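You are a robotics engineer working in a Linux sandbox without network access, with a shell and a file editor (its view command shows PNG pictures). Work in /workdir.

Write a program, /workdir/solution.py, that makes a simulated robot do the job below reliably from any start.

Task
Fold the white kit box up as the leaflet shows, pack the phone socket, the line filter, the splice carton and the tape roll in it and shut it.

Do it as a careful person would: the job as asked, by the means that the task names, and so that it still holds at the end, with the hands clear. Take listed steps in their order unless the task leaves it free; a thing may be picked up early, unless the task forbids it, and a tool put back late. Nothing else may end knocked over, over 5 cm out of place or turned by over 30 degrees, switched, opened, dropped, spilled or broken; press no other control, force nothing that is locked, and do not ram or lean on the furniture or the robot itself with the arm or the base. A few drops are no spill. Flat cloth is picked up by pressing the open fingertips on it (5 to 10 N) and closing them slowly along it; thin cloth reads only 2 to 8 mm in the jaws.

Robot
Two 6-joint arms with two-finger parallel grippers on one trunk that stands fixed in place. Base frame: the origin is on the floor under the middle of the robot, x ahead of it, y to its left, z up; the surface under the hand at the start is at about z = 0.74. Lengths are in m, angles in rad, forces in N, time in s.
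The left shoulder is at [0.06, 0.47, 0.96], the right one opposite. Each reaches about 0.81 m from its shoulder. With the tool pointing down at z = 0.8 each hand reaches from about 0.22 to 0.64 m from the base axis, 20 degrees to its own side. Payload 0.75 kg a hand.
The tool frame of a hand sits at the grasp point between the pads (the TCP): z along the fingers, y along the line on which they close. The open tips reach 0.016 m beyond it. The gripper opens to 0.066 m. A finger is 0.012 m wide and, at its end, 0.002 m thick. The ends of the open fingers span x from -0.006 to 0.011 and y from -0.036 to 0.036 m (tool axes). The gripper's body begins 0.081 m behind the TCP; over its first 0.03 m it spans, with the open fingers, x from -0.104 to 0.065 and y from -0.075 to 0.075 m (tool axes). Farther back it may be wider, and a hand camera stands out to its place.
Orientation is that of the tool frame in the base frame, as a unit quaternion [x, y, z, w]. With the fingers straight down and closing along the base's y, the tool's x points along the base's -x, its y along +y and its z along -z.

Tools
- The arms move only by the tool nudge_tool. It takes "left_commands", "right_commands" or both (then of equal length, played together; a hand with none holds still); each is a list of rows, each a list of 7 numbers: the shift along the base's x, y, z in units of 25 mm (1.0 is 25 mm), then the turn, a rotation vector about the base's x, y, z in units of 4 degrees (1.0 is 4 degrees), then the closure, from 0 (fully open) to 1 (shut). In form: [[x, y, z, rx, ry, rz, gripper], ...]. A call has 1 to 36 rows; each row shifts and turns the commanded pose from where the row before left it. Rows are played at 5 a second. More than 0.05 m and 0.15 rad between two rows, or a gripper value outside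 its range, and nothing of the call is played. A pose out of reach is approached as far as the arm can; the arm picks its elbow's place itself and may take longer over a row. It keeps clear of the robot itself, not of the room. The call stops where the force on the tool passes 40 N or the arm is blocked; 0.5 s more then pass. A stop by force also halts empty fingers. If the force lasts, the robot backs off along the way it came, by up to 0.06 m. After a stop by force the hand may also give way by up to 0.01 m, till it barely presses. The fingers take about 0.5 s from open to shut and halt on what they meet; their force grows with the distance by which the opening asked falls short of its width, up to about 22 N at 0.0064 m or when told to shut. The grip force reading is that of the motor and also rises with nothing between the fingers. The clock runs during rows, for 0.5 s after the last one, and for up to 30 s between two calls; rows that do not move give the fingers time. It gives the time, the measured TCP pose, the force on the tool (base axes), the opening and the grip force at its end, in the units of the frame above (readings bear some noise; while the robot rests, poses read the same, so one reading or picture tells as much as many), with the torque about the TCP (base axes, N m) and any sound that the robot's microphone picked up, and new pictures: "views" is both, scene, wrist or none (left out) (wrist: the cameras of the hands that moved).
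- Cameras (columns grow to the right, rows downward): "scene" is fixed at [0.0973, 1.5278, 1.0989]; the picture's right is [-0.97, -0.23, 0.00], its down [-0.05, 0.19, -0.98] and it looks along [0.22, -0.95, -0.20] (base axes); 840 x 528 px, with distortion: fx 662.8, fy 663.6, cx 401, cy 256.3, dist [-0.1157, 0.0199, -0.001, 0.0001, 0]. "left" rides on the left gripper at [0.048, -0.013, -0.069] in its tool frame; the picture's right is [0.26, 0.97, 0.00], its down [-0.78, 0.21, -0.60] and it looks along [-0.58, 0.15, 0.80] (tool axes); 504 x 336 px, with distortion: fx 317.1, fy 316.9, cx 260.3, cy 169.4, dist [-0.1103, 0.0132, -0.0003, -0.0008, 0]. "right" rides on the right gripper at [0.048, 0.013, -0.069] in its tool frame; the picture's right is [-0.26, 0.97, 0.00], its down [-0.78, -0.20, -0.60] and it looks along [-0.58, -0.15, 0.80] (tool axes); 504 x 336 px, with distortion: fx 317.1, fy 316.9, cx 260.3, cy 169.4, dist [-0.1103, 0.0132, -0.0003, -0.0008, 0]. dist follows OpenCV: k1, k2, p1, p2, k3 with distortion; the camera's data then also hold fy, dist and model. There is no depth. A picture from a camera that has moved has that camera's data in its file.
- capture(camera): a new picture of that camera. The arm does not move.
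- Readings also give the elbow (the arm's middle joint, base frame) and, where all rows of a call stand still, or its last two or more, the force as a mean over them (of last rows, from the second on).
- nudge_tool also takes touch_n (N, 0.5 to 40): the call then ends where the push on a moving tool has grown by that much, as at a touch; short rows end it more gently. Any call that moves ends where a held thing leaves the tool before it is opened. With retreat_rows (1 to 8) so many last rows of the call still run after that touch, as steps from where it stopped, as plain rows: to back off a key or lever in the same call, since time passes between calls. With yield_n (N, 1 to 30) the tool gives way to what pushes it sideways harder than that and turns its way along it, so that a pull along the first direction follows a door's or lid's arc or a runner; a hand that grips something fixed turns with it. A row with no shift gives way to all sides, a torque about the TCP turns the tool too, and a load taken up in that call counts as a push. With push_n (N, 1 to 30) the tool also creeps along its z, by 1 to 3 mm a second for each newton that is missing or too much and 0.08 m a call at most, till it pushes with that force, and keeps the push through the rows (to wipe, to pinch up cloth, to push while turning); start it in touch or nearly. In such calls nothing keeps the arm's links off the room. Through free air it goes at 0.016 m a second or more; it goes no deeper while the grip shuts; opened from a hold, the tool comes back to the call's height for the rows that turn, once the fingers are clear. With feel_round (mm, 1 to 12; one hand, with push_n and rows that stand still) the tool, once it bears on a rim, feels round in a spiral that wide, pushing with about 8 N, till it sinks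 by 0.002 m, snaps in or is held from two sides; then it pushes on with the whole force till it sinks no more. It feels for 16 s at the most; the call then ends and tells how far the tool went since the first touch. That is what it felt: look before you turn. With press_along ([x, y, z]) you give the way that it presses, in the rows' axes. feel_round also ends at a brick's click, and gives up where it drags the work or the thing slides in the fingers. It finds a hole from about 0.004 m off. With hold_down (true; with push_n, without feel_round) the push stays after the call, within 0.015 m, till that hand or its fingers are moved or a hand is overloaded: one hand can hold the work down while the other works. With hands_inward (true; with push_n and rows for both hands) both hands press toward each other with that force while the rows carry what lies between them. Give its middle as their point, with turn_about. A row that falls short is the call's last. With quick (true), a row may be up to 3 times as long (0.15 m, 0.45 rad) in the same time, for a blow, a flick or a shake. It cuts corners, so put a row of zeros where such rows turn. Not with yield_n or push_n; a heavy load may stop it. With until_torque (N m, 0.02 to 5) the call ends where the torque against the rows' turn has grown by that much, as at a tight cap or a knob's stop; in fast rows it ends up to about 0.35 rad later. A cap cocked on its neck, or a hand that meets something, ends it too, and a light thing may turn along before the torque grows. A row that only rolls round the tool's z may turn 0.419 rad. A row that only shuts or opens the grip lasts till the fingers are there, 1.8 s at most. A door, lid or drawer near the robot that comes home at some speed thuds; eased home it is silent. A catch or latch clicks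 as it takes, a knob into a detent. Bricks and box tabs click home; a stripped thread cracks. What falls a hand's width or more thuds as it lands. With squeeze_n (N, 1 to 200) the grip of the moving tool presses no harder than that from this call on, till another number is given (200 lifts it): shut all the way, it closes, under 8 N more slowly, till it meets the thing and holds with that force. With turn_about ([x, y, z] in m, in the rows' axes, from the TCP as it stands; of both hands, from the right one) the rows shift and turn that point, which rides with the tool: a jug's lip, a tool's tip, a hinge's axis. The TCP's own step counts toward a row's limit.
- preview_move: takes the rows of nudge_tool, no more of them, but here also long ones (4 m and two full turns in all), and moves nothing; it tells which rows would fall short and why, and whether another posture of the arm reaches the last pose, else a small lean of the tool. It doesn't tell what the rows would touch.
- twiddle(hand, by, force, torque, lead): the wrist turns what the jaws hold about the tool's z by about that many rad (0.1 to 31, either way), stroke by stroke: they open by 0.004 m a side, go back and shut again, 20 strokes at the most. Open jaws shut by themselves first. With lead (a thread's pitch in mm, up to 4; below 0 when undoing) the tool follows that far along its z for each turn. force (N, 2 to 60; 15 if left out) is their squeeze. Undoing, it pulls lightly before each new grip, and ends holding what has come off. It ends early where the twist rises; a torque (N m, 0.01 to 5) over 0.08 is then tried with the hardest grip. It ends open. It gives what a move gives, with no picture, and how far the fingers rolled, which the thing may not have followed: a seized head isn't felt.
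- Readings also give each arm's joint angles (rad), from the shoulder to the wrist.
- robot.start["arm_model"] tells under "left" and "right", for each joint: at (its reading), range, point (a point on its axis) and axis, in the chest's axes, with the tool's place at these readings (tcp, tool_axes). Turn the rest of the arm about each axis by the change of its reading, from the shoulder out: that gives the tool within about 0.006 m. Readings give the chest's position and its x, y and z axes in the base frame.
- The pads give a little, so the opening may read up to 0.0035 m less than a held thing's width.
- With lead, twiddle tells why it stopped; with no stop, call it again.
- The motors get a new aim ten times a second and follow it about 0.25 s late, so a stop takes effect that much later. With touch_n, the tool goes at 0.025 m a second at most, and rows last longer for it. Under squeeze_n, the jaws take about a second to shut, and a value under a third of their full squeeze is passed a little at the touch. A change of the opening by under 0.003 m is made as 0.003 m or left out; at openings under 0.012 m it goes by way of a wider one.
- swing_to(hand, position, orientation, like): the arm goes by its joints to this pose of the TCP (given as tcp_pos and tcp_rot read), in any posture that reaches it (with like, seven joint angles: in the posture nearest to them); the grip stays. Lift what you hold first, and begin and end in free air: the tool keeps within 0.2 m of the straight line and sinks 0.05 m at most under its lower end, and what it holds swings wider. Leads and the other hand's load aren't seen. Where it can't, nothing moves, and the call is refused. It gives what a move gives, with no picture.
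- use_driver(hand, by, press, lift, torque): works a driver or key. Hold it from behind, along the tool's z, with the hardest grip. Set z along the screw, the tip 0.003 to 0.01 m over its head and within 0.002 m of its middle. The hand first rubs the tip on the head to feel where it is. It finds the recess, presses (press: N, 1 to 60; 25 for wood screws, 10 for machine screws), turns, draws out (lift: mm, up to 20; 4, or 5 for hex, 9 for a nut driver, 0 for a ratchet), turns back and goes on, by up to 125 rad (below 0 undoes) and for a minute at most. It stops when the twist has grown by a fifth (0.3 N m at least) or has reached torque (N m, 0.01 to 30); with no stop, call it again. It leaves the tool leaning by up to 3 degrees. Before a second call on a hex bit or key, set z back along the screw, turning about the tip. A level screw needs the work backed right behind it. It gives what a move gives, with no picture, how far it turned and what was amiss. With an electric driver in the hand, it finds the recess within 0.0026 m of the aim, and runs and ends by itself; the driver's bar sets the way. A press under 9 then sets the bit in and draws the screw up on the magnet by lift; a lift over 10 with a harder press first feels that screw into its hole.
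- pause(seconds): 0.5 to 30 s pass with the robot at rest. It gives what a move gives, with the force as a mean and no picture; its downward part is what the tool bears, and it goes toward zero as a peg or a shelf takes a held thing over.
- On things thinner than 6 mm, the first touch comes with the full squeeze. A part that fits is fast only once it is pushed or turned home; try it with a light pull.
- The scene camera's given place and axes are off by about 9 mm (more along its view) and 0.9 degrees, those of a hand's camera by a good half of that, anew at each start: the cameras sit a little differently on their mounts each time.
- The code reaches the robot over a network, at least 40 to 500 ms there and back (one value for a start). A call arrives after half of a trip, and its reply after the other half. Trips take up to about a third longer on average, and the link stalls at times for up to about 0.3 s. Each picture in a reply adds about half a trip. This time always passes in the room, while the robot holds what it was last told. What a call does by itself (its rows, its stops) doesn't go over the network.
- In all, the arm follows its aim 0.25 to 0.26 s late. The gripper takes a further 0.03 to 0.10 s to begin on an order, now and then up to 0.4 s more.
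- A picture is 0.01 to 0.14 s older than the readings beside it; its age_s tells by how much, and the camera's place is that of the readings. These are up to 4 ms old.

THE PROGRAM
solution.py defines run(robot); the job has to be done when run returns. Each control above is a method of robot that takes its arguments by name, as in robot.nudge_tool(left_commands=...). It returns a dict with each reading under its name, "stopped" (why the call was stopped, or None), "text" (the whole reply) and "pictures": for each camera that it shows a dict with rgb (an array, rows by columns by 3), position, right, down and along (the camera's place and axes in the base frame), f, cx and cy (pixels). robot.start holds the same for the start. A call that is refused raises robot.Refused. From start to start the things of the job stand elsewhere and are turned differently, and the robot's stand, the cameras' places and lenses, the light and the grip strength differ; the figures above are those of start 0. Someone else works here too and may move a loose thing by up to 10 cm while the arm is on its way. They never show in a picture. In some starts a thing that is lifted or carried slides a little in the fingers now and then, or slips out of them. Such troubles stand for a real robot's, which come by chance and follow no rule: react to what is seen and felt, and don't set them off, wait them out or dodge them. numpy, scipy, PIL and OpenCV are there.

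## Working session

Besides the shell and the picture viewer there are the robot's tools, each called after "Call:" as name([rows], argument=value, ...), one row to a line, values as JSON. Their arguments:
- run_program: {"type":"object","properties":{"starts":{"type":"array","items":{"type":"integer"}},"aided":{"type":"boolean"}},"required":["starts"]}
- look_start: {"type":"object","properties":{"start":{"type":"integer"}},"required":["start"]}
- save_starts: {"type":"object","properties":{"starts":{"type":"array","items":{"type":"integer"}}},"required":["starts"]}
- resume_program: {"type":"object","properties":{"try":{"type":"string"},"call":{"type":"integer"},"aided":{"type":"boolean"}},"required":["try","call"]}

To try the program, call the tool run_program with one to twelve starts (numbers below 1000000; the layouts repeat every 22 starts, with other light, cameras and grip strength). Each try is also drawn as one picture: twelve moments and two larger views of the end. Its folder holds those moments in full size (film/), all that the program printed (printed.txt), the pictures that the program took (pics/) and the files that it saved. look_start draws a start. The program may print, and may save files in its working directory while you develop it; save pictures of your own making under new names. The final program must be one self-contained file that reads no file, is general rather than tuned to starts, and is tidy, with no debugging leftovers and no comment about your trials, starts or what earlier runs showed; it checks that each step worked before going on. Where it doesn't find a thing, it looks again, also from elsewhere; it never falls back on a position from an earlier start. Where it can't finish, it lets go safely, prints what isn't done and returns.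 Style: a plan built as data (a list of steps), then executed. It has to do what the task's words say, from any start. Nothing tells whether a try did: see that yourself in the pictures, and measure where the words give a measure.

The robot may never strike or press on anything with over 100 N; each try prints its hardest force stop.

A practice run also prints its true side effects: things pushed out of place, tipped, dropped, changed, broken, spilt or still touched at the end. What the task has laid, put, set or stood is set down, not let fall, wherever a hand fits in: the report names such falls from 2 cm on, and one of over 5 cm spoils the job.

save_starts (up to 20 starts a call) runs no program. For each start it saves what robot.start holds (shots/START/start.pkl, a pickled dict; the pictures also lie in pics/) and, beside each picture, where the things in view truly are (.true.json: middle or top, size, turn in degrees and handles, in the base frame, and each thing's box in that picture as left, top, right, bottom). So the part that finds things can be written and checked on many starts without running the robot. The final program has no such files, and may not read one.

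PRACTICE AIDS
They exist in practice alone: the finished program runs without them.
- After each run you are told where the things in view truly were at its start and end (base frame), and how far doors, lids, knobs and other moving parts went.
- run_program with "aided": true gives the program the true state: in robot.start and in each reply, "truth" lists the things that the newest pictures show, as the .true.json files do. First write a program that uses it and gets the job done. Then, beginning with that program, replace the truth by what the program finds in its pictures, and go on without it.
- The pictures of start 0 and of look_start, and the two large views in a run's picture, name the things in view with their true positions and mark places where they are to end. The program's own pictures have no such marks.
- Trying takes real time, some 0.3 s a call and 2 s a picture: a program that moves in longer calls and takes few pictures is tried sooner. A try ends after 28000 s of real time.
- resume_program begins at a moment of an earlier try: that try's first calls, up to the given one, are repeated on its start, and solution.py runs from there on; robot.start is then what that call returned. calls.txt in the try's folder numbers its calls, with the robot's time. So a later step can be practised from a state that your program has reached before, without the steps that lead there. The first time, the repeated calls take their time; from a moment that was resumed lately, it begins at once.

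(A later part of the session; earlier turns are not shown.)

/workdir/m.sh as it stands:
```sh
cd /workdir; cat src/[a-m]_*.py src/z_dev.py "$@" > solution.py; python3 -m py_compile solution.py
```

Call:
run_program(starts=[14,4,0,3], aided=true)

```text
start 14: the program ran to its end; ended at 1526 s after 579 calls; force stops 1, the hardest at 40 N; side effects: none; picture: runs/058_start14/film.png
truly, at the start (base frame, m): white kit box middle [0.421, 0.092, 0.741], turned 6.0 degrees; phone socket middle [0.322, -0.235, 0.752], turned -99.0 degrees; white kit box inside top [0.421, 0.093, 0.742], turned 6.0 degrees; line filter middle [0.441, -0.206, 0.751], turned -88.0 degrees; splice carton middle [0.549, -0.219, 0.752], turned -80.0 degrees; tape roll middle [0.652, -0.23, 0.749], turned -173.0 degrees; white kit box inner wall middle [0.44, -0.084, 0.741], turned to -0.0 degrees (shut 90.0, open 0.0); white kit box left side middle [0.304, 0.079, 0.741], turned to 0.0 degrees (shut 90.0, open 0.0); white kit box wall top middle [0.437, -0.057, 0.741], turned to -0.0 degrees (shut 90.0, open 0.0); white kit box left front ear middle [0.318, -0.041, 0.741], turned to -0.0 degrees (shut 90.0, open 0.0); white kit box front wall middle [0.434, -0.028, 0.741], turned to -0.0 degrees (shut 90.0, open 0.0); white kit box left back ear middle [0.292, 0.199, 0.741], turned to 0.0 degrees (shut 90.0, open 0.0); white kit box back wall middle [0.408, 0.212, 0.741], turned to -0.0 degrees (shut 90.0, open 0.0); white kit box right front ear middle [0.55, -0.017, 0.741], turned to -0.0 degrees (shut 90.0, open 0.0); white kit box left lid wing middle [0.287, 0.32, 0.741], turned to 0.0 degrees (shut 90.0, open 0.0); white kit box right side middle [0.537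, 0.104, 0.741], turned to 0.0 degrees (shut 90.0, open 0.0)
truly, at the end (base frame, m): white kit box middle [0.47, 0.175, 0.741], turned 11.0 degrees; white kit box back wall middle [0.451, 0.269, 0.767], turned to 87.8 degrees (shut 90.0, open 0.0); white kit box left lid wing middle [0.383, 0.16, 0.769], turned to 89.1 degrees (shut 90.0, open 0.0); white kit box left side middle [0.381, 0.157, 0.767], turned to 90.3 degrees (shut 90.0, open 0.0); white kit box lid middle [0.469, 0.18, 0.79], turned to 94.0 degrees (shut 90.0, open 0.0); white kit box right lid wing middle [0.555, 0.194, 0.769], turned to 89.8 degrees (shut 90.0, open 0.0); white kit box right side middle [0.559, 0.192, 0.767], turned to 90.6 degrees (shut 90.0, open 0.0); white kit box wall top middle [0.488, 0.084, 0.793], turned to 86.9 degrees (shut 90.0, open 0.0); white kit box left front ear middle [0.427, 0.072, 0.767], turned to 89.6 degrees (shut 90.0, open 0.0); white kit box lid flap middle [0.486, 0.09, 0.765], turned to 85.9 degrees (shut 90.0, open 0.0); white kit box inner wall middle [0.487, 0.087, 0.768], turned to 92.3 degrees (shut 90.0, open 0.0)
truly, parts that move: white kit box inner wall turns from 90 (shut) to 0 (open) degrees: -0 at the start, -0.1 to 105.2 on the way, 92.3 at the end; white kit box left side turns from 90 (shut) to 0 (open) degrees: 0 at the start, 0 to 146.1 on the way, 90.3 at the end; white kit box wall top turns from 90 (shut) to 0 (open) degrees: -0 at the start, -0.1 to 101.6 on the way, 86.9 at the end; white kit box left front ear turns from 90 (shut) to 0 (open) degrees: -0 at the start, -18 to 136.5 on the way, 89.6 at the end; white kit box front wall turns from 90 (shut) to 0 (open) degrees: -0 at the start, -0.1 to 93.2 on the way, 89.5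 at the end; white kit box left back ear turns from 90 (shut) to 0 (open) degrees: 0 at the start, -18 to 139.1 on the way, 89.5 at the end; white kit box back wall turns from 90 (shut) to 0 (open) degrees: -0 at the start, -1 to 90.5 on the way, 87.8 at the end; white kit box right front ear turns from 90 (shut) to 0 (open) degrees: -0 at the start, -21.6 to 136.7 on the way, 89.6 at the end
splice carton packed: the splice carton is not where it was
splice carton packed: the splice carton is not where it was
splice carton packed: the splice carton is not where it was
lid shut: a move was stopped: stopped in row 4 (right hand): the force on the tool passed its limit at 40 N (the readings are from after the stop) (hand on the other arm); the commanded pose is now the measured one
The box is folded, packed and shut.

start 4: the program ran to its end; ended at 1662 s after 577 calls; force stops 1, the hardest at 40 N; side effects: none; picture: runs/058_start4/film.png
truly, at the start (base frame, m): white kit box middle [0.393, 0.123, 0.741], turned 7.0 degrees; phone socket middle [0.303, -0.153, 0.752], turned -78.0 degrees; white kit box inside top [0.393, 0.124, 0.742], turned 7.0 degrees; line filter middle [0.388, -0.164, 0.751], turned 77.0 degrees; splice carton middle [0.464, -0.142, 0.752], turned -90.0 degrees; tape roll middle [0.576, -0.137, 0.749], turned -141.0 degrees; white kit box back wall middle [0.378, 0.243, 0.741], turned to -0.0 degrees (shut 90.0, open 0.0); white kit box right side middle [0.509, 0.138, 0.741], turned to 0.0 degrees (shut 90.0, open 0.0); white kit box left side middle [0.277, 0.108, 0.741], turned to 0.0 degrees (shut 90.0, open 0.0); white kit box right back ear middle [0.494, 0.257, 0.741], turned to 0.0 degrees (shut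 90.0, open 0.0); white kit box left back ear middle [0.262, 0.228, 0.741], turned to 0.0 degrees (shut 90.0, open 0.0); white kit box front wall middle [0.408, 0.003, 0.741], turned to -0.0 degrees (shut 90.0, open 0.0); white kit box wall top middle [0.412, -0.025, 0.741], turned to -0.0 degrees (shut 90.0, open 0.0); white kit box right front ear middle [0.524, 0.017, 0.741], turned to -0.0 degrees (shut 90.0, open 0.0); white kit box left front ear middle [0.292, -0.012, 0.741], turned to -0.0 degrees (shut 90.0, open 0.0); white kit box lid middle [0.363, 0.359, 0.741], turned to 0.0 degrees (shut 90.0, open 0.0)
truly, at the end (base frame, m): white kit box back wall middle [0.391, 0.248, 0.767], turned to 87.8 degrees (shut 90.0, open 0.0); white kit box lid middle [0.391, 0.158, 0.79], turned to 94.1 degrees (shut 90.0, open 0.0); white kit box left lid wing middle [0.304, 0.155, 0.769], turned to 89.7 degrees (shut 90.0, open 0.0); white kit box left side middle [0.301, 0.152, 0.767], turned to 91.0 degrees (shut 90.0, open 0.0); white kit box right lid wing middle [0.478, 0.155, 0.769], turned to 92.2 degrees (shut 90.0, open 0.0); white kit box right side middle [0.482, 0.153, 0.767], turned to 91.3 degrees (shut 90.0, open 0.0); white kit box wall top middle [0.391, 0.06, 0.793], turned to 86.2 degrees (shut 90.0, open 0.0); white kit box lid flap middle [0.391, 0.066, 0.765], turned to 85.8 degrees (shut 90.0, open 0.0); white kit box inner wall middle [0.391, 0.063, 0.768], turned to 93.0 degrees (shut 90.0, open 0.0); white kit box front wall middle [0.391, 0.058, 0.767], turned to 89.5 degrees (shut 90.0, open 0.0)
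truly, parts that move: white kit box back wall turns from 90 (shut) to 0 (open) degrees: -0 at the start, -0.8 to 90.5 on the way, 87.8 at the end; white kit box right side turns from 90 (shut) to 0 (open) degrees: 0 at the start, 0 to 145.8 on the way, 91.3 at the end; white kit box left side turns from 90 (shut) to 0 (open) degrees: 0 at the start, 0 to 145.8 on the way, 91 at the end; white kit box right back ear turns from 90 (shut) to 0 (open) degrees: 0 at the start, -16 to 142.7 on the way, 89.6 at the end; white kit box left back ear turns from 90 (shut) to 0 (open) degrees: 0 at the start, -16.7 to 142.3 on the way, 89.5 at the end; white kit box front wall turns from 90 (shut) to 0 (open) degrees: -0 at the start, -0.1 to 93.5 on the way, 89.5 at the end; white kit box wall top turns from 90 (shut) to 0 (open) degrees: -0 at the start, -0.1 to 97.1 on the way, 86.2 at the end; white kit box right front ear turns from 90 (shut) to 0 (open) degrees: -0 at the start, -16 to 135.1 on the way, 89.6 at the end
left front ear in: a move was stopped: stopped in row 12 (right hand): the force on the tool passed its limit at 40 N (the readings are from after the stop); the commanded pose is now the measured one
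splice carton packed: the splice carton is not where it was
splice carton packed: the splice carton is not where it was
splice carton packed: the splice carton is not where it was
splice carton packed: the splice carton is not where it was
The box is folded, packed and shut.

start 0: the program ran to its end; ended at 1736 s after 629 calls; force stops 0; side effects: none; picture: runs/058_start0/film.png
truly, at the start (base frame, m): white kit box middle [0.441, 0.353, 0.741], turned 50.0 degrees; phone socket middle [0.381, 0.015, 0.752], turned -127.0 degrees; white kit box inside top [0.44, 0.354, 0.742], turned 50.0 degrees; line filter middle [0.464, -0.051, 0.751], turned 79.0 degrees; splice carton middle [0.352, 0.113, 0.752], turned -99.0 degrees; tape roll middle [0.558, 0.056, 0.749], turned -12.0 degrees; white kit box left side middle [0.366, 0.263, 0.741], turned to -0.0 degrees (shut 90.0, open 0.0); white kit box front wall middle [0.534, 0.276, 0.741], turned to 0.0 degrees (shut 90.0, open 0.0); white kit box left front ear middle [0.46, 0.186, 0.741], turned to 0.0 degrees (shut 90.0, open 0.0); white kit box wall top middle [0.555, 0.258, 0.741], turned to -0.0 degrees (shut 90.0, open 0.0); white kit box back wall middle [0.348, 0.43, 0.741], turned to -0.1 degrees (shut 90.0, open 0.0); white kit box left back ear middle [0.274, 0.34, 0.741], turned to -0.0 degrees (shut 90.0, open 0.0); white kit box right side middle [0.516, 0.443, 0.741], turned to -0.0 degrees (shut 90.0, open 0.0); white kit box inner wall middle [0.577, 0.24, 0.741], turned to -0.0 degrees (shut 90.0, open 0.0); white kit box right front ear middle [0.609, 0.365, 0.741], turned to 0.0 degrees (shut 90.0, open 0.0); white kit box right back ear middle [0.423, 0.52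, 0.741], turned to -0.0 degrees (shut 90.0, open 0.0)
truly, at the end (base frame, m): white kit box middle [0.447, 0.138, 0.741], turned -4.0 degrees; phone socket middle [0.471, 0.102, 0.754], turned 176.0 degrees; white kit box inside top [0.447, 0.139, 0.742], turned -4.0 degrees; line filter middle [0.347, -0.023, 0.751], turned 1.0 degrees; splice carton middle [0.253, 0.066, 0.752], turned -85.0 degrees; tape roll middle [0.599, 0.016, 0.749], turned -42.0 degrees; white kit box left lid wing middle [0.374, 0.369, 0.81], turned to 89.6 degrees (shut 90.0, open 0.0); white kit box lid flap middle [0.467, 0.453, 0.841], turned to 70.4 degrees (shut 90.0, open 0.0); white kit box lid middle [0.462, 0.367, 0.789], turned to -2.1 degrees (shut 90.0, open 0.0); white kit box left back ear middle [0.39, 0.233, 0.766], turned to 92.1 degrees (shut 90.0, open 0.0); white kit box back wall middle [0.455, 0.257, 0.75], turned to 21.0 degrees (shut 90.0, open 0.0); white kit box left side middle [0.357, 0.144, 0.767], turned to 91.4 degrees (shut 90.0, open 0.0); white kit box right side middle [0.538, 0.132, 0.767], turned to 90.1 degrees (shut 90.0, open 0.0); white kit box wall top middle [0.441, 0.046, 0.793], turned to 87.9 degrees (shut 90.0, open 0.0)
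truly, parts that move: white kit box left side turns from 90 (shut) to 0 (open) degrees: -0 at the start, -0 to 147.1 on the way, 91.4 at the end; white kit box front wall turns from 90 (shut) to 0 (open) degrees: 0 at the start, -0.1 to 93.8 on the way, 89.5 at the end; white kit box left front ear turns from 90 (shut) to 0 (open) degrees: 0 at the start, -19.6 to 134.4 on the way, 89.6 at the end; white kit box wall top turns from 90 (shut) to 0 (open) degrees: -0 at the start, -0 to 105.7 on the way, 87.9 at the end; white kit box back wall turns from 90 (shut) to 0 (open) degrees: -0.1 at the start, -0.9 to 90.5 on the way, 21 at the end; white kit box left back ear turns from 90 (shut) to 0 (open) degrees: -0 at the start, -19.6 to 151.3 on the way, 92.1 at the end; white kit box right side turns from 90 (shut) to 0 (open) degrees: -0 at the start, -0 to 145.6 on the way, 90.1 at the end; white kit box inner wall turns from 90 (shut) to 0 (open) degrees: -0 at the start, -0 to 97 on the way, 91.3 at the end
way clear for the blank: the line filter is not where it was
way clear for the blank: the line filter is not where it was
Not done: splice carton packed; tape roll packed; lid shut

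start 3: the program ran to its end; ended at 275 s after 90 calls; force stops 0; side effects: none; picture: runs/058_start3/film.png
truly, at the start (base frame, m): white kit box middle [0.48, 0.017, 0.741], turned 5.0 degrees; phone socket middle [0.362, -0.23, 0.752], turned -29.0 degrees; white kit box inside top [0.48, 0.018, 0.742], turned 5.0 degrees; line filter middle [0.44, -0.242, 0.751], turned -89.0 degrees; splice carton middle [0.613, -0.266, 0.752], turned -68.0 degrees; tape roll middle [0.515, -0.204, 0.751], turned 107.0 degrees; white kit box left side middle [0.364, 0.007, 0.741], turned to -0.0 degrees (shut 90.0, open 0.0); white kit box left back ear middle [0.354, 0.126, 0.741], turned to 0.0 degrees (shut 90.0, open 0.0); white kit box back wall middle [0.47, 0.137, 0.741], turned to 0.0 degrees (shut 90.0, open 0.0); white kit box left front ear middle [0.374, -0.114, 0.741], turned to -0.0 degrees (shut 90.0, open 0.0); white kit box left lid wing middle [0.351, 0.248, 0.741], turned to 0.0 degrees (shut 90.0, open 0.0); white kit box inner wall middle [0.496, -0.16, 0.741], turned to 0.0 degrees (shut 90.0, open 0.0); white kit box front wall middle [0.491, -0.104, 0.741], turned to 0.0 degrees (shut 90.0, open 0.0); white kit box wall top middle [0.493, -0.132, 0.741], turned to -0.0 degrees (shut 90.0, open 0.0); white kit box lid middle [0.46, 0.254, 0.741], turned to 0.0 degrees (shut 90.0, open 0.0); white kit box right side middle [0.597, 0.027, 0.741], turned to 0.0 degrees (shut 90.0, open 0.0)
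truly, at the end (base frame, m): white kit box middle [0.548, 0.017, 0.741], turned -2.0 degrees; phone socket middle [0.362, -0.23, 0.752], turned -29.0 degrees; white kit box inside top [0.548, 0.018, 0.742], turned -2.0 degrees; line filter middle [0.44, -0.242, 0.751], turned -89.0 degrees; splice carton middle [0.613, -0.266, 0.752], turned -68.0 degrees; tape roll middle [0.535, -0.21, 0.751], turned 79.0 degrees; white kit box left lid wing middle [0.447, 0.261, 0.741], turned to 0.1 degrees (shut 90.0, open 0.0); white kit box lid flap middle [0.558, 0.367, 0.741], turned to 0.0 degrees (shut 90.0, open 0.0); white kit box left back ear middle [0.444, 0.14, 0.761], turned to 0.1 degrees (shut 90.0, open 0.0); white kit box lid middle [0.555, 0.254, 0.741], turned to 0.0 degrees (shut 90.0, open 0.0); white kit box left front ear middle [0.437, -0.102, 0.761], turned to -0.1 degrees (shut 90.0, open 0.0); white kit box inner wall middle [0.543, -0.16, 0.741], turned to -0.0 degrees (shut 90.0, open 0.0)
truly, parts that move: white kit box left side turns from 90 (shut) to 0 (open) degrees: -0 at the start, -0 to 101.1 on the way, 50.5 at the end; white kit box left back ear turns from 90 (shut) to 0 (open) degrees: 0 at the start, 0 to 0.1 on the way, 0.1 at the end; white kit box back wall turns from 90 (shut) to 0 (open) degrees: 0 at the start, -0.1 to 0.3 on the way, -0 at the end; white kit box left front ear turns from 90 (shut) to 0 (open) degrees: -0 at the start, -0.1 to -0 on the way, -0.1 at the end; white kit box left lid wing turns from 90 (shut) to 0 (open) degrees: 0 at the start, 0 to 0.1 on the way, 0.1 at the end; white kit box inner wall turns from 90 (shut) to 0 (open) degrees: 0 at the start, 0 to 0 on the way, -0 at the end; white kit box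 front wall turns from 90 (shut) to 0 (open) degrees: 0 at the start, 0 to 0.1 on the way, 0 at the end; white kit box wall top turns from 90 (shut) to 0 (open) degrees: -0 at the start, -0.1 to -0 on the way, -0 at the end
left side up: the left hand does not reach [450.  66. 765.]
left side up: the left hand does not reach [440.  14. 763.]
left side up: the left hand does not reach [467.  73. 767.]
left side up: the left hand does not reach [460.  22. 832.]
left side up: the left hand does not reach [460.  21. 832.]
left side up: the left hand does not reach [455.  26. 763.]
left side up: the left hand does not reach [461.  22. 832.]
left side up: the left hand does not reach [458.  23. 798.]
left side up: the left hand does not reach [458.  23. 798.]
Not done: left side up; bench looked over; way clear for the blank; blank in the middle; right hand calibrated; things looked for; room to fold; right side up; left side upright; left wing up; right wing up; flap up; inner wall's edge raised; box in both hands' reach; right front ear in; left front ear in; front wall up; inner wall creased; inner wall rolled and its tabs home; back ears in; back wall and lid up; phone socket packed; line filter packed; splice carton packed; tape roll packed; lid shut
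```

```bash
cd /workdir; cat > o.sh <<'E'
# compact out.txt: sh o.sh RUN_GLOB [grep -v pattern] [width]
for d in runs/$1*; do echo "== $d"; grep -v "${2:-^zzz}" $d/out.txt | sed -e 's/^  *//; s/  */ /g; s/^look //; s/stopped in row/stop/; s/the held thing left.*/held/' | cut -c1-${3:-110} | awk '/^#/{printf "\n%s: ", $0; next}{printf "%s | ", $0}END{print ""}'; done; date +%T
E
sh o.sh 058_start14
```

```text
== runs/058_start14

# 0 blank found and left hand calibrated c0 t0: c18 sh0.98  | cal 14 [4.0, 3.0, 5.0, 2.0, 2.0, 2.0, 2.0, 2.0, 2.0, 3.0, 7.0, 3.0, 3.0, 2.0] | 
# 1 left side up c18 t72: c27 sh1.00 -0.2,-0.3,0.2 LS7/6 | c35 sh1.00 0.4,0.0,0.1 LS27/26 | c42 sh1.00 0.5,0.2,0.2 LS46/45 | c52 sh0.88 0.3,0.2,0.0 LS71/71 LFE6/-0 LBE-0/-0 | 
# 2 bench looked over c52 t156: see c53 phone 316,-238 e2,-1 | 
# 3 way clear for the blank c53 t160: 
# 4 blank in the middle c53 t160: c61 sh0.99 -0.2,-1.1,0.1 | 
# 5 right hand calibrated c61 t181: c72 sh0.99 -0.1,-1.2,0.2 | cal 8 [1.0, 4.0, 2.0, 4.0, 2.0, 2.0, 3.0, 3.0] | 
# 6 things looked for c72 t224: see c74 phone 317,-238 e1,-0 | see c74 line f 436,-212 e1,-0 | see c74 splice 544,-226 e1,-0 | see c75 splice 543,-226 e1,-1 | see c75 tape r 646,-238 e2,0 | see c76 phone 317,-240 e1,-0 | see c76 line f 436,-213 e1,-0 | see c76 splice 542,-227 e2,-0 | see c76 tape r 644,-239 e3,0 | 
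# 7 room to fold c76 t237: 
# 8 right side up c76 t237: c86 sh1.00 -0.3,-0.1,0.0 RS3/4 | c95 sh1.00 0.2,0.1,-0.1 RS21/22 | ! 102 stop 16 (left hand): held | ! 103 stop 1 (left hand): held | c108 sh0.99 0.2,-0.9,0.0 RS34/34 | c114 sh0.99 -0.4,-1.3,0.1 | c123 sh0.99 0.4,-0.3,0.0 RS52/52 | c131 sh0.97 0.4,0.3,0.2 RS72/73 RFE-1/-1 RBE-1/-1 | c139 sh0.99 -0.5,0.4,-0.0 RS80/80 RFE-6/-6 RBE-6/-6 | 
# 9 left side upright c139 t384: c149 sh0.98 -0.7,-0.4,0.1 LS79/79 LFE-2/-3 LBE-3/-3 | 
# 10 left wing up c149 t408: ! 157 stop 6 (left hand): held | c162 sh0.96 -0.3,-0.6,-0.0 LW26/27 | c171 sh0.97 -1.1,-0.6,0.0 LW50/51 | c181 sh0.98 -0.5,-0.5,0.1 LW79/79 | c190 sh0.79 0.7,-0.3,-0.1 LW103/95 | 
# 11 right wing up c190 t498: c199 sh0.62 1.4,-0.4,0.2 RW1/0 | c208 sh0.89 -0.5,-0.9,-0.1 RW12?/0 | c209 sh0.94 -2.5,-0.8,0.3 RW-5/0 | c218 sh0.99 0.2,-1.0,0.2 RW10/11 | c227 sh0.99 0.2,-1.2,0.1 RW33/33 | c236 sh0.99 -0.5,-0.7,-0.1 RW61/60 | c244 sh0.62 -0.0,-0.5,-0.1 RW90/90 | 
# 12 flap up c244 t637: c254 sh0.80 -2.4,-0.5,0.3 FL26/27 | c261 sh1.00 -0.5,0.0,0.1 | c270 sh0.73 3.6,-1.5,0.5 FL55/54 | c279 sh0.76 0.1,5.7,-0.0 FL66?/69 | c280 sh0.82 3.1,0.0,0.4 FL69/69 | 
# 13 inner wall's edge raised c280 t722: c290 sh0.97 -0.5,-0.3,0.0 WT9/9 | 
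# 14 box in both hands' reach c290 t748: c298 sh0.98 -0.3,-0.9,0.1 | 
# 15 right front ear in c298 t769: c309 sh0.91 -0.1,-1.1,0.1 RFE69/68 | 
# 16 left front ear in c309 t799: c321 sh0.95 0.1,0.0,-0.1 LFE68/68 | 
# 17 front wall up c321 t831: c336 sh0.89 -0.1,0.8,-0.1 FW24/25 WT15/12 | 
# 18 inner wall creased c336 t867: c349 sh0.84 0.8,0.5,-0.3 FW11/9 WT57/59 | 
# 19 inner wall rolled and its tabs home c349 t904: ! 370 heard: click, click | 
# 20 back ears in c374 t974: c375 sh0.63 -4.0,5.7,-0.1 | c395 sh0.34 FAIL 59.9,25.1,3.0 RBE90?/90 LBE90?/-2 | c396 sh0.40 FAIL 59.9,25.1,3.0 RBE90?/90 LBE90?/-2 | c397 sh0.51 FAIL 59.9,25.1,3.0 RBE90?/90 LBE90?/-2 | c398 sh0.65 -2.1,4.3,-0.5 RBE85/90 LBE-4/-2 | c399 sh0.65 -0.2,-0.7,0.2 RBE90/90 LBE-3/-2 | c414 sh0.63 -0.6,-0.5,-0.2 LBE86/87 | 
# 21 back wall and lid up c414 t1090: c428 sh0.64 -2.1,0.5,-0.2 BW13/20 LID11/-2 | 
# 22 phone socket packed c428 t1132: plan l phone n21 None  | plan r phone n120 tilt0 skew0 -> 350,-12  | see c430 phone 316,-239 e1,-0 | plan r phone n120 tilt0 skew0 -> 350,-12  | plan l phone n21 tilt0 skew0 -> 471,120  | see c440 phone 349,-14 e1,0 | plan l phone n21 tilt0 skew0 -> 471,120  | 
# 23 line filter packed c448 t1182: plan l line f n21 None  | plan r line f n120 tilt0 skew0 -> 350,-12  | see c450 line f 436,-210 e2,-0 | plan r line f n120 tilt0 skew0 -> 350,-12  | plan l line f n21 tilt0 skew0 -> 400,121  | see c463 line f 351,-14 e1,-0 | plan l line f n21 tilt0 skew0 -> 400,121  | 
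# 24 splice carton packed c472 t1244: plan l splice n21 None  | plan r splice n120 tilt0 skew0 -> 350,-12  | MISS c474 splice 544,-227 | TROUBLE c474 the splice carton is not where it was | c479 sh0.70 -2.6,0.1,-0.2 | see c481 splice 543,-226 e2,-0 | see c481 tape r 644,-239 e2,0 | plan l splice n21 None  | plan r splice n120 tilt0 skew0 -> 350,-12  | MISS c482 splice 544,-227 | TROUBLE c482 the splice carton is not where it was | c487 sh0.62 -2.1,2.7,-0.0 | see c489 splice 543,-226 e2,-0 | see c489 tape r 645,-239 e2,0 | plan l splice n21 None  | plan r splice n120 tilt0 skew0 -> 350,-24  | MISS c490 splice 544,-227 | TROUBLE c490 the splice carton is not where it was | c495 sh0.67 -0.8,0.9,0.0 | see c497 splice 543,-226 e2,-0 | see c497 tape r 646,-239 e1,0 | plan l splice n63 None  | plan r splice n120 tilt0 skew0 -> 350,-12  | see c498 splice 543,-225 e2,-0 | plan r splice n120 tilt0 skew0 -> 350,-12  | plan l splice n63 tilt0 skew0 -> 482,189  | see c511 splice 351,-14 e1,-1 | plan l splice n63 tilt0 skew0 -> 482,189  | 
# 25 tape roll packed c520 t1374: plan l tape r n21 None  | plan r tape r n120 tilt12 skew30 -> 350,-12  | see c522 tape r 647,-239 e1,0 | plan r tape r n120 tilt24 skew0 -> 350,-12  | plan l tape r n21 tilt0 skew0 -> 405,183  | see c535 tape r 350,-12 e1,0 | plan l tape r n21 tilt0 skew0 -> 405,183  | 
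# 26 lid shut c545 t1436: c561 sh0.67 -0.6,-0.2,0.2 BW100/88 LID80/93 | ! 564 stop 4 (right hand): the force on the tool passed its limit at 40 N (hand on the other arm); the command | TROUBLE c564 a move was stopped: stop 4 (right hand): the force on the tool passed its limit at 40 N (the read | c575 sh0.70 -0.5,0.2,0.4 BW87/87 LID95/94 | real 2017 sim 1526.2 | LS90 RS91 LFE90 LBE90 RBE90 WT87 BW88 LID94 LW89 RW90 | 
15:53:26
```

View /workdir/runs/058_start14/film.png

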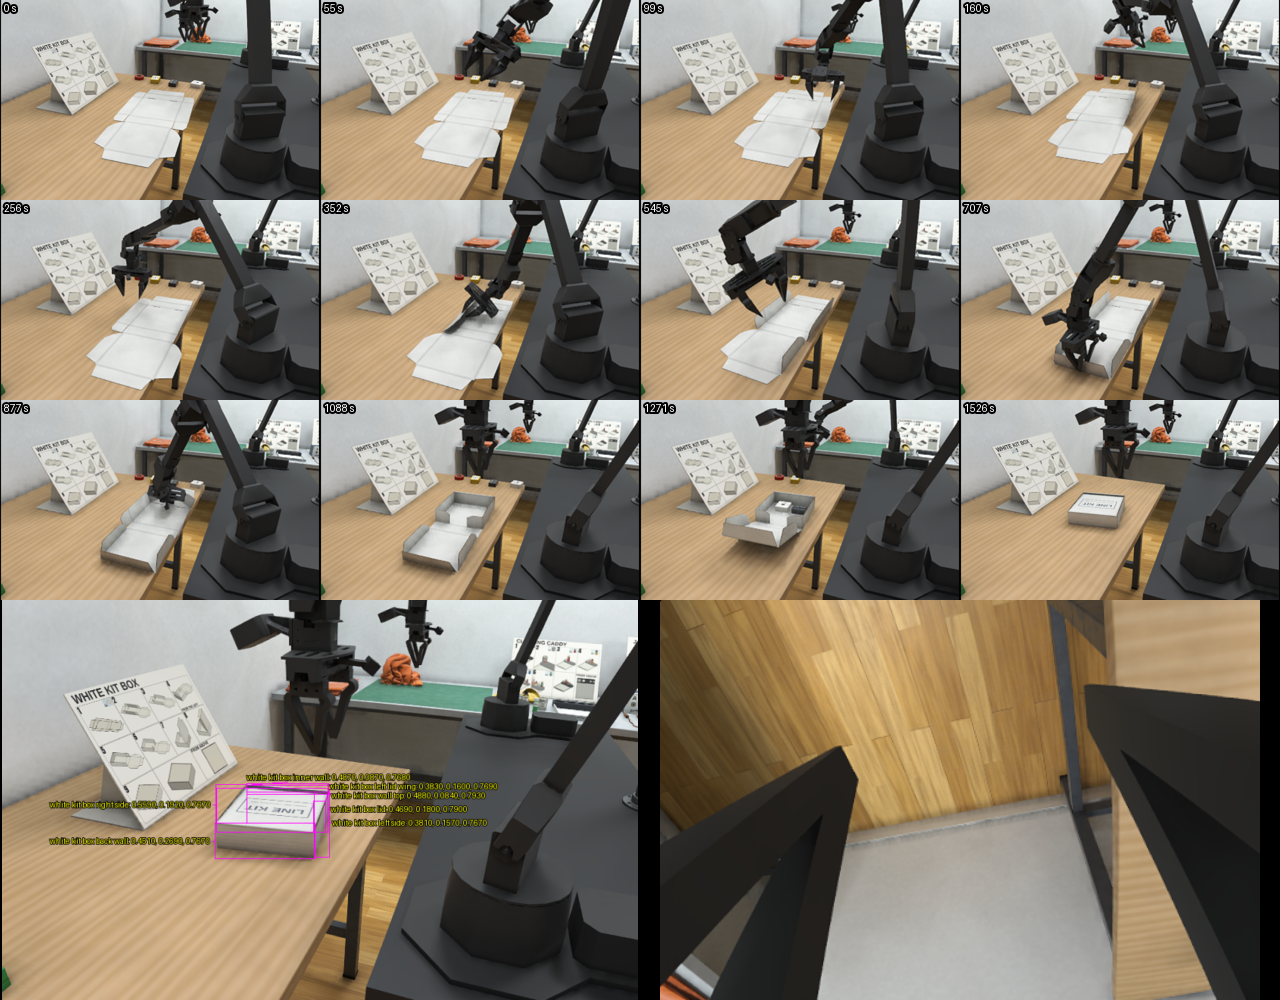

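```bash
cd /workdir && ls && wc -l src/*.py && cat o.sh m.sh && grep -H 'TROUBLE\|~\|doubt\|Not done' /tmp/fake*.txt | cut -c1-200 | head -40
```

```text
__pycache__
an1.py
an10.py
an11.py
an12.py
an13.py
an14.py
an15.py
an16.py
an2.py
an20.py
an21.py
an22.py
an23.py
an24.py
an25.py
an26.py
an27.py
an28.py
an29.py
an3.py
an30.py
an31.py
an32.py
an33.py
an4.py
an5.py
an6.py
an7.py
an8.py
an9.py
b.sh
cal.py
dev
ds.py
fake.py
fall.sh
fit1.pkl
fit_005_start14.pkl
fit_005_start20.pkl
geo.py
last.sh
last2.sh
lay.py
m.sh
mont.py
o.sh
old
pics
rp.py
runs
shots
solution.py
src
start0
t1.py
t2.py
v
vis0.py
vis1.py
   368 src/a_motion.py
   569 src/b_vision.py
   185 src/c_setup.py
   169 src/d_strokes.py
   257 src/e_fold.py
   192 src/f_pack.py
    54 src/g_plan.py
     6 src/x1.py
    11 src/x2.py
    17 src/x3.py
    48 src/x4.py
    62 src/x5.py
    12 src/x6.py
    81 src/x7.py
    77 src/x8.py
    11 src/x9.py
   116 src/z_dev.py
  2235 total
# compact out.txt: sh o.sh RUN_GLOB [grep -v pattern] [width]
for d in runs/$1*; do echo "== $d"; grep -v "${2:-^zzz}" $d/out.txt | sed -e 's/^  *//; s/  */ /g; s/^look //; s/stopped in row/stop/; s/the held thing left.*/held/' | cut -c1-${3:-110} | awk '/^#/{printf "\n%s: ", $0; next}{printf "%s | ", $0}END{print ""}'; done; date +%T
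cd /workdir; cat src/[a-m]_*.py src/z_dev.py "$@" > solution.py; python3 -m py_compile solution.py
/tmp/fake15.txt:   ~ ['calibrate', 'work'] right n10 maxstep 0.09 min q4 0.98 near 999 True
/tmp/fake19.txt:   ~ ['picture_from', 'transfer'] left n19 maxstep 0.06 min q4 0.85 near 199
```

```bash
cd /workdir && cat src/a_motion.py
```

```text
"""Fold the white kit box, pack the four things in it and shut it.

Lengths are in mm and forces in N. Fold angles are in degrees, joint angles in rad.
"""
import re
from collections import namedtuple
from contextlib import contextmanager, suppress
from itertools import islice, product

import cv2
import numpy as np
from scipy.optimize import least_squares
from scipy.spatial.transform import Rotation


class Trouble(Exception):
    """A step cannot go on as planned."""


# ---------------------------------------------------------------- geometry

EX, EY, EZ = np.eye(3)
inv, norm = np.linalg.inv, np.linalg.norm


def sind(a):
    return np.sin(np.radians(a))


def cosd(a):
    return np.cos(np.radians(a))


def unit(v):
    return np.asarray(v, float) / norm(v)


def expr(v):
    return cv2.Rodrigues(np.array(v, float))[0]


def logr(R):
    return Rotation.from_matrix(R).as_rotvec()


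def turn(axis, degrees):
    return expr(np.asarray(axis) * np.radians(degrees))


def pose(p=(0, 0, 0), R=np.eye(3)):
    T = np.eye(4)
    T[:3, :3], T[:3, 3] = R, p
    return T


def twist(x):
    """The pose given by a shift and a rotation vector."""
    return pose(x[:3], expr(x[3:]))


def carry(T, points):
    return np.asarray(points, float) @ T[:3, :3].T + T[:3, 3]


def heading(T):
    return np.degrees(np.arctan2(T[1, 0], T[0, 0]))


def tool_axes(fingers, closing):
    z = unit(fingers)
    y = unit(closing - z * (closing @ z))
    return np.array([np.cross(y, z), y, z]).T


# ---------------------------------------------------------------- the arms

SIDE = {"left": 1, "right": -1}
UPPER_ARM, FOREARM, HAND = np.array([59.55, 0, 300]), 300, 200
SHOULDER = np.array([60, 470, 960])
LIMITS = np.array([[-3.05, 3.05], [-1.815, 1.22], [.3, 3.1], [-3.05, 3.05], [-1.83, 2.19], [-3.05, 3.05]])
SAG = np.array([0, 2.9, 2.9, 8, 8, 0]) * 1e-6                # rad per N mm of the links' weight
FRICTION = np.array([4, 4.5, 6, 3, 3, 5]) * 1e-3             # rad by which a moving joint trails
GEAR_FRICTION = np.array([0, 1.15, .9, 0, 0, 0]) * 1e-6      # and more of that per N mm of load
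COMPLIANCE = np.array([10.5, 3.8, 4.4, 13, 27, 50]) * 1e-6      # rad per N mm of load
TIP = np.array([3.2, 0, 15.3])                        # between the fingertips, tool axes
TIP_THICKNESS, TIP_WIDTH, OPEN = 2.16, 9.7, 66
RECESS = .1                                           # slope at which a finger's inner face recedes from its tip
FULL_SQUEEZE = 200
DOWN = np.diag([-1., 1, -1])

# A waypoint: tool pose, opening, force on the work, number of rows. None keeps what was.
Via = namedtuple("Via", "pose width force rows", defaults=(None,) * 4)


def placed(tips, R):
    """The tool pose with these axes that has the fingertips at this point."""
    return pose(np.asarray(tips, float) - R @ TIP, R)


def leaning(closing, roll=0, pitch=0):
    """Axes of a tool that points down and closes along this direction, rolled about x and then pitched about y."""
    closing = unit(closing)
    return tool_axes(closing * sind(roll) - EZ * cosd(roll), closing * cosd(roll) + EZ * sind(roll)) @ turn(EY, pitch)


def flipped(R):
    """The same grasp with the fingers changed over."""
    return R * [-1, -1, 1]


def about_y(a):
    c, s = np.cos(a), np.sin(a)
    return np.array([[c, 0, s], [0, 1, 0], [-s, 0, c]])


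def about_z(a):
    c, s = np.cos(a), np.sin(a)
    return np.array([[c, -s, 0], [s, c, 0], [0, 0, 1]])


class Arm:
    """One arm's kinematics, their calibration, and the offsets that make the soft joints track."""

    def __init__(self, name, reading):
        self.name, self.side = name, SIDE[name]
        self.shoulder = SHOULDER * [1, self.side, 1]
        self.offsets, self.base, self.tool = np.zeros(6), np.eye(4), np.eye(4)
        self.read(reading)
        self.resync()
        self.width = self.opening
        self.command = self.forward(self.q - self.sag(self.q))

    def links(self, q):
        s = self.side
        R0 = about_z(-s * q[0])
        R1 = R0 @ about_y(q[1])
        R2 = R1 @ about_y(q[2])
        R3 = R2 @ about_z(-s * q[3])
        R4 = R3 @ about_y(q[4])
        R5 = R4 @ about_z(-s * q[5])
        elbow = self.shoulder + R1 @ UPPER_ARM
        wrist = elbow + R2[:, 2] * FOREARM
        points = np.array([self.shoulder, self.shoulder, elbow, wrist, wrist, wrist])
        axes = np.array([-s * EZ, R0[:, 1], R1[:, 1], -s * R2[:, 2], R3[:, 1], -s * R4[:, 2]])
        return pose(wrist + R5[:, 2] * HAND, R5), points, axes

    def forward(self, q):
        return self.links(q)[0]

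    def inverse(self, T, near=None):
        s, upper = self.side, norm(UPPER_ARM)
        w = T[:3, 3] - T[:3, 2] * HAND - self.shoulder
        c = (w @ w - upper ** 2 - FOREARM ** 2) / (2 * upper * FOREARM)
        if abs(c) > 1:
            return None
        bend, crank = np.arccos(c), np.arctan2(UPPER_ARM[0], UPPER_ARM[2])
        q0 = -s * np.arctan2(w[1], w[0])
        q1 = np.arctan2(norm(w[:2]), w[2]) - np.arctan2(FOREARM * np.sin(bend), upper + FOREARM * c) - crank
        q2 = bend + crank
        M = (about_z(-s * q0) @ about_y(q1 + q2)).T @ T[:3, :3]
        a, b, g = np.arctan2(M[1, 2], M[0, 2]), np.arccos(np.clip(M[2, 2], -1, 1)), np.arctan2(M[2, 1], -M[2, 0])
        plain = np.array([q0, q1, q2, -s * a, b, -s * g])
        if near is None:
            return plain
        both = [plain, np.array([q0, q1, q2, -s * (a + np.pi), -b, -s * (g + np.pi)])]
        for q in both:
            q[[3, 5]] += 2 * np.pi * np.round((near - q)[[3, 5]] / (2 * np.pi))
        return min(both, key=lambda q: np.abs(q - near).sum())

    def weight(self, q):
        T, points, axes = self.links(q)
        masses = [(.9, points[1:3].mean(0), 2), (.7, points[2:4].mean(0), 3), (.9, points[3] + T[:3, :3] @ [10, 0, 90], 6)]
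        torque = np.zeros(6)
        for kg, at, joints in masses:
            torque[:joints] += (np.cross(axes, at - points) @ (-9.81 * kg * EZ))[:joints]
        return torque

    def sag(self, q):
        return SAG * self.weight(q)

    def miss(self):
        """How far the fingertips are from where they are meant to be."""
        return carry(self.true_pose(), TIP) - carry(self.true_pose(self.aim), TIP)

    def read(self, reading):
        value = lambda key: np.array(reading[f"{self.name}_{key}"], float)
        self.reported = pose(value("tcp_pos") * 1000, Rotation.from_quat(value("tcp_rot")).as_matrix())
        coarse = np.delete(value("joint angles"), 2)
        fine = self.inverse(self.reported, coarse)
        self.q = fine if fine is not None and np.abs(fine - coarse).max() < .01 else coarse
        self.opening, self.squeeze, self.felt = float(value("opening")) * 1000, float(value("gripper_force")), value("force")

    def resync(self):
        """After a stop the commanded pose is only roughly known."""
        self.command, self.aim, self.adrift = self.forward(self.q), self.q.copy(), True
        self.drift, self.bias, self.force = np.zeros(6), np.zeros(6), np.zeros(3)

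    def true_pose(self, q=None):
        return self.base @ self.forward((self.q if q is None else q) + self.offsets) @ self.tool

    def joints_for(self, T, near=None):
        q = self.inverse(inv(self.base) @ T @ inv(self.tool), None if near is None else near + self.offsets)
        return None if q is None else q - self.offsets

    def solve(self, T, near=None):
        q = self.joints_for(T, near)
        if q is None or (q < LIMITS[:, 0] + .03).any() or (q > LIMITS[:, 1] - .03).any():
            raise Trouble(f"the {self.name} hand does not reach {np.round(T[:3, 3])}")
        return q

    def room(self, poses):
        """The smallest margin to a joint's limit or a straight wrist along these poses."""
        q, margin = None, 9
        for T in poses:
            q = self.joints_for(T, q)
            if q is None:
                return -9
            margin = min(margin, (q - LIMITS[:, 0]).min(), (LIMITS[:, 1] - q).min(), abs(q[4]) - .1)
        return margin

    def easiest(self, ways, poses_of):
        """Of several ways to make a stroke, the one that leaves most room. Earlier ones are preferred."""
        def merit(numbered):
            poses = poses_of(numbered[1])
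            room = self.room(poses)
            spin = abs(self.joints_for(poses[0])[5]) if room > 0 else 0
            return min(room, .28) - .004 * numbered[0] - .01 * spin
        return max(enumerate(ways), key=merit)[1]

    def row(self, q, width, force, next_q):
        """One row of nudge_tool, led by the sag, the friction and the wanted force."""
        T, points, axes = self.links(q)
        torque = np.cross(axes, carry(T, TIP) - points) @ force
        step, pressing = q - self.aim, np.sign(torque) * (np.abs(torque) > 1000)
        self.drift = np.clip(self.drift + step / np.where(pressing, .003, .001), -1, 1)
        yielding = (step * pressing < -1e-4) & ((next_q - q) * pressing < 1e-4)
        self.drift = np.where((pressing != 0) & ~yielding, pressing, self.drift)
        before, weight = self.command, self.weight(q)
        friction = (FRICTION + GEAR_FRICTION * np.abs(weight - torque)) * self.drift
        self.command = self.forward(q - SAG * weight + friction + self.bias + COMPLIANCE * torque)
        self.aim, self.width, self.force = q, width, force
        shift = (self.command - before)[:3, 3] / 25
        spin = np.degrees(logr(self.command[:3, :3] @ before[:3, :3].T)) / 4
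        return [*map(float, shift), *map(float, spin), float(np.clip(1 - width / OPEN, 0, 1))]

    def path(self, vias, step=20, spin=.1):
        """Rows (joints, opening, force) that take the fingertips along straight lines."""
        q, width, force, rows = self.aim, self.width, self.force, []
        for via in vias:
            via = via if isinstance(via, Via) else Via(via)
            A = self.true_pose(q)
            B = A if via.pose is None else via.pose
            width1 = width if via.width is None else via.width
            force1 = force if via.force is None else np.asarray(via.force, float)
            a, b, v = carry(A, TIP), carry(B, TIP), logr(B[:3, :3] @ A[:3, :3].T)
            n = via.rows or int(max(1, np.ceil(norm(b - a) / step), np.ceil(norm(v) / spin)))
            t = 0
            while t < 1 - 1e-6:
                dt = min(1 / n, 1 - t)
                while True:
                    R = expr(v * (t + dt)) @ A[:3, :3]
                    q1 = self.solve(pose(a + (b - a) * (t + dt) - R @ TIP, R), q)
                    if np.abs(q1 - q).max() < .18 or dt < .02 / n:
                        break
                    dt *= .7
                t, q = t + dt, q1
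                rows.append((q, width + (width1 - width) * t, force + (force1 - force) * t))
            width, force = width1, force1
        return rows

    def joint_path(self, q, width=None, floor=None):
        """Rows that go to these joint angles through free air, the fingertips no lower than floor."""
        width = self.width if width is None else width
        start = self.aim
        n = int(np.abs((q - start) * [1, 1, 1, .7, .7, .6]).max() / .07) + 1
        while True:
            qs = [start + (q - start) * k / n for k in range(n + 1)]
            if floor is not None:
                qs[1:-1] = [self.lifted(u, floor) for u in qs[1:-1]]
            Ts = [self.forward(u) for u in qs]
            if all(norm(logr(A[:3, :3] @ B[:3, :3].T)) < .115 and norm((A - B)[:3, 3]) < 32 for A, B in zip(Ts, Ts[1:])):
                return [(u, self.width + (width - self.width) * k / n, np.zeros(3)) for k, u in enumerate(qs) if k]
            n += 1

    def lifted(self, q, floor):
        T = self.true_pose(q)
        short = floor - carry(T, TIP)[2]
        up = self.joints_for(pose(EZ * short) @ T, q) if short > 0 else None
        return q if up is None or np.abs(up - q).max() > .5 else up


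class Rig:
    """Plays paths on the robot and keeps the arms' readings."""

    def __init__(self, robot):
        self.robot, self.reply, self.clicks = robot, robot.start, 0
        self.arms = {name: Arm(name, robot.start) for name in SIDE}
        self.left, self.right = self.arms["left"], self.arms["right"]

    def call(self, control, **arguments):
        try:
            self.note(getattr(self.robot, control)(**arguments))
        except self.robot.Refused as refusal:
            for arm in self.arms.values():
                arm.resync()
            raise Trouble(f"a move was refused: {refusal}") from refusal

    def note(self, reply):
        self.reply, self.clicks = reply, self.clicks + "".join(re.findall("heard:.*", reply["text"])).count("click")
        for arm in self.arms.values():
            arm.read(reply)

    def play(self, paths, may_stop=False, **options):
        """Play rows for one arm or both. Returns whether they ran to their end."""
        n = max(map(len, paths.values())) + 2 * ("views" in options)
        paths = {arm: rows + rows[-1:] * (n + 1 - len(rows)) for arm, rows in paths.items()}
        i = 0
        while i < n:
            chunk = range(i, min(i + 36, n))
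            rows = {f"{arm.name}_commands": [arm.row(*p[k], p[k + 1][0]) for k in chunk] for arm, p in paths.items()}
            extra = {key: value for key, value in options.items() if key != "views" or chunk.stop == n}
            if any(norm(r[:3]) > 1.95 or norm(r[3:6]) > 2.1 for hand in rows.values() for r in hand):
                extra["quick"] = True
            self.call("nudge_tool", **rows, **extra)
            i, text = chunk.stop, self.reply["text"]
            if self.reply["stopped"] or "out of reach" in text:
                for arm in self.arms.values():
                    if arm not in paths and arm.force.any():
                        paths[arm] = [(arm.aim, arm.width, arm.force)] * (n + 1)
                    arm.resync()
                slipped = re.search(r"stopped in row (\d+).*held thing left", text)
                if may_stop:
                    return False
                if not slipped:
                    raise Trouble(f"a move was stopped: {self.reply['stopped'] or 'out of reach'}")
                i = chunk.start + int(slipped[1])
        return True

    def move(self, arm, *vias, step=20, spin=.1, **options):
        return self.play({arm: arm.path(vias, step, spin)}, **options)

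    def travel(self, arm, T, width=None, **options):
        """Go to a pose by the joints, no lower than its two ends."""
        if arm.adrift:
            self.swing(arm, arm.true_pose(), arm.q)
        floor = min(carry(T, TIP)[2], carry(arm.true_pose(arm.aim), TIP)[2])
        arm.bias = np.zeros(6)
        return self.play({arm: arm.joint_path(arm.solve(T), width, floor)}, **options)

    def swing(self, arm, T, near=None):
        """Go to a pose in the robot's own way; afterwards the commanded pose is known exactly."""
        q = arm.solve(T, near)
        C = arm.forward(q)
        self.call("swing_to", hand=arm.name, position=list(C[:3, 3] / 1000), like=list(np.insert(q, 2, 0)),
                  orientation=list(Rotation.from_matrix(C[:3, :3]).as_quat()))
        arm.resync()
        arm.command, arm.adrift = C, False

    def settle(self, arm, within=1.0, tries=2):
        """Take out what is left of the fingertips' error at the end of a move."""
        for _ in range(tries):
            if norm(arm.miss()) < within:
                return
            error = arm.aim - arm.q
            large = np.abs(error) > .0012
            arm.bias += np.where(large & (np.sign(error) * arm.drift > .9), .9 * error, 0)
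            arm.drift = np.where(large, np.sign(error), arm.drift)
            self.play({arm: [(arm.aim, arm.width, arm.force)] * 2})
```

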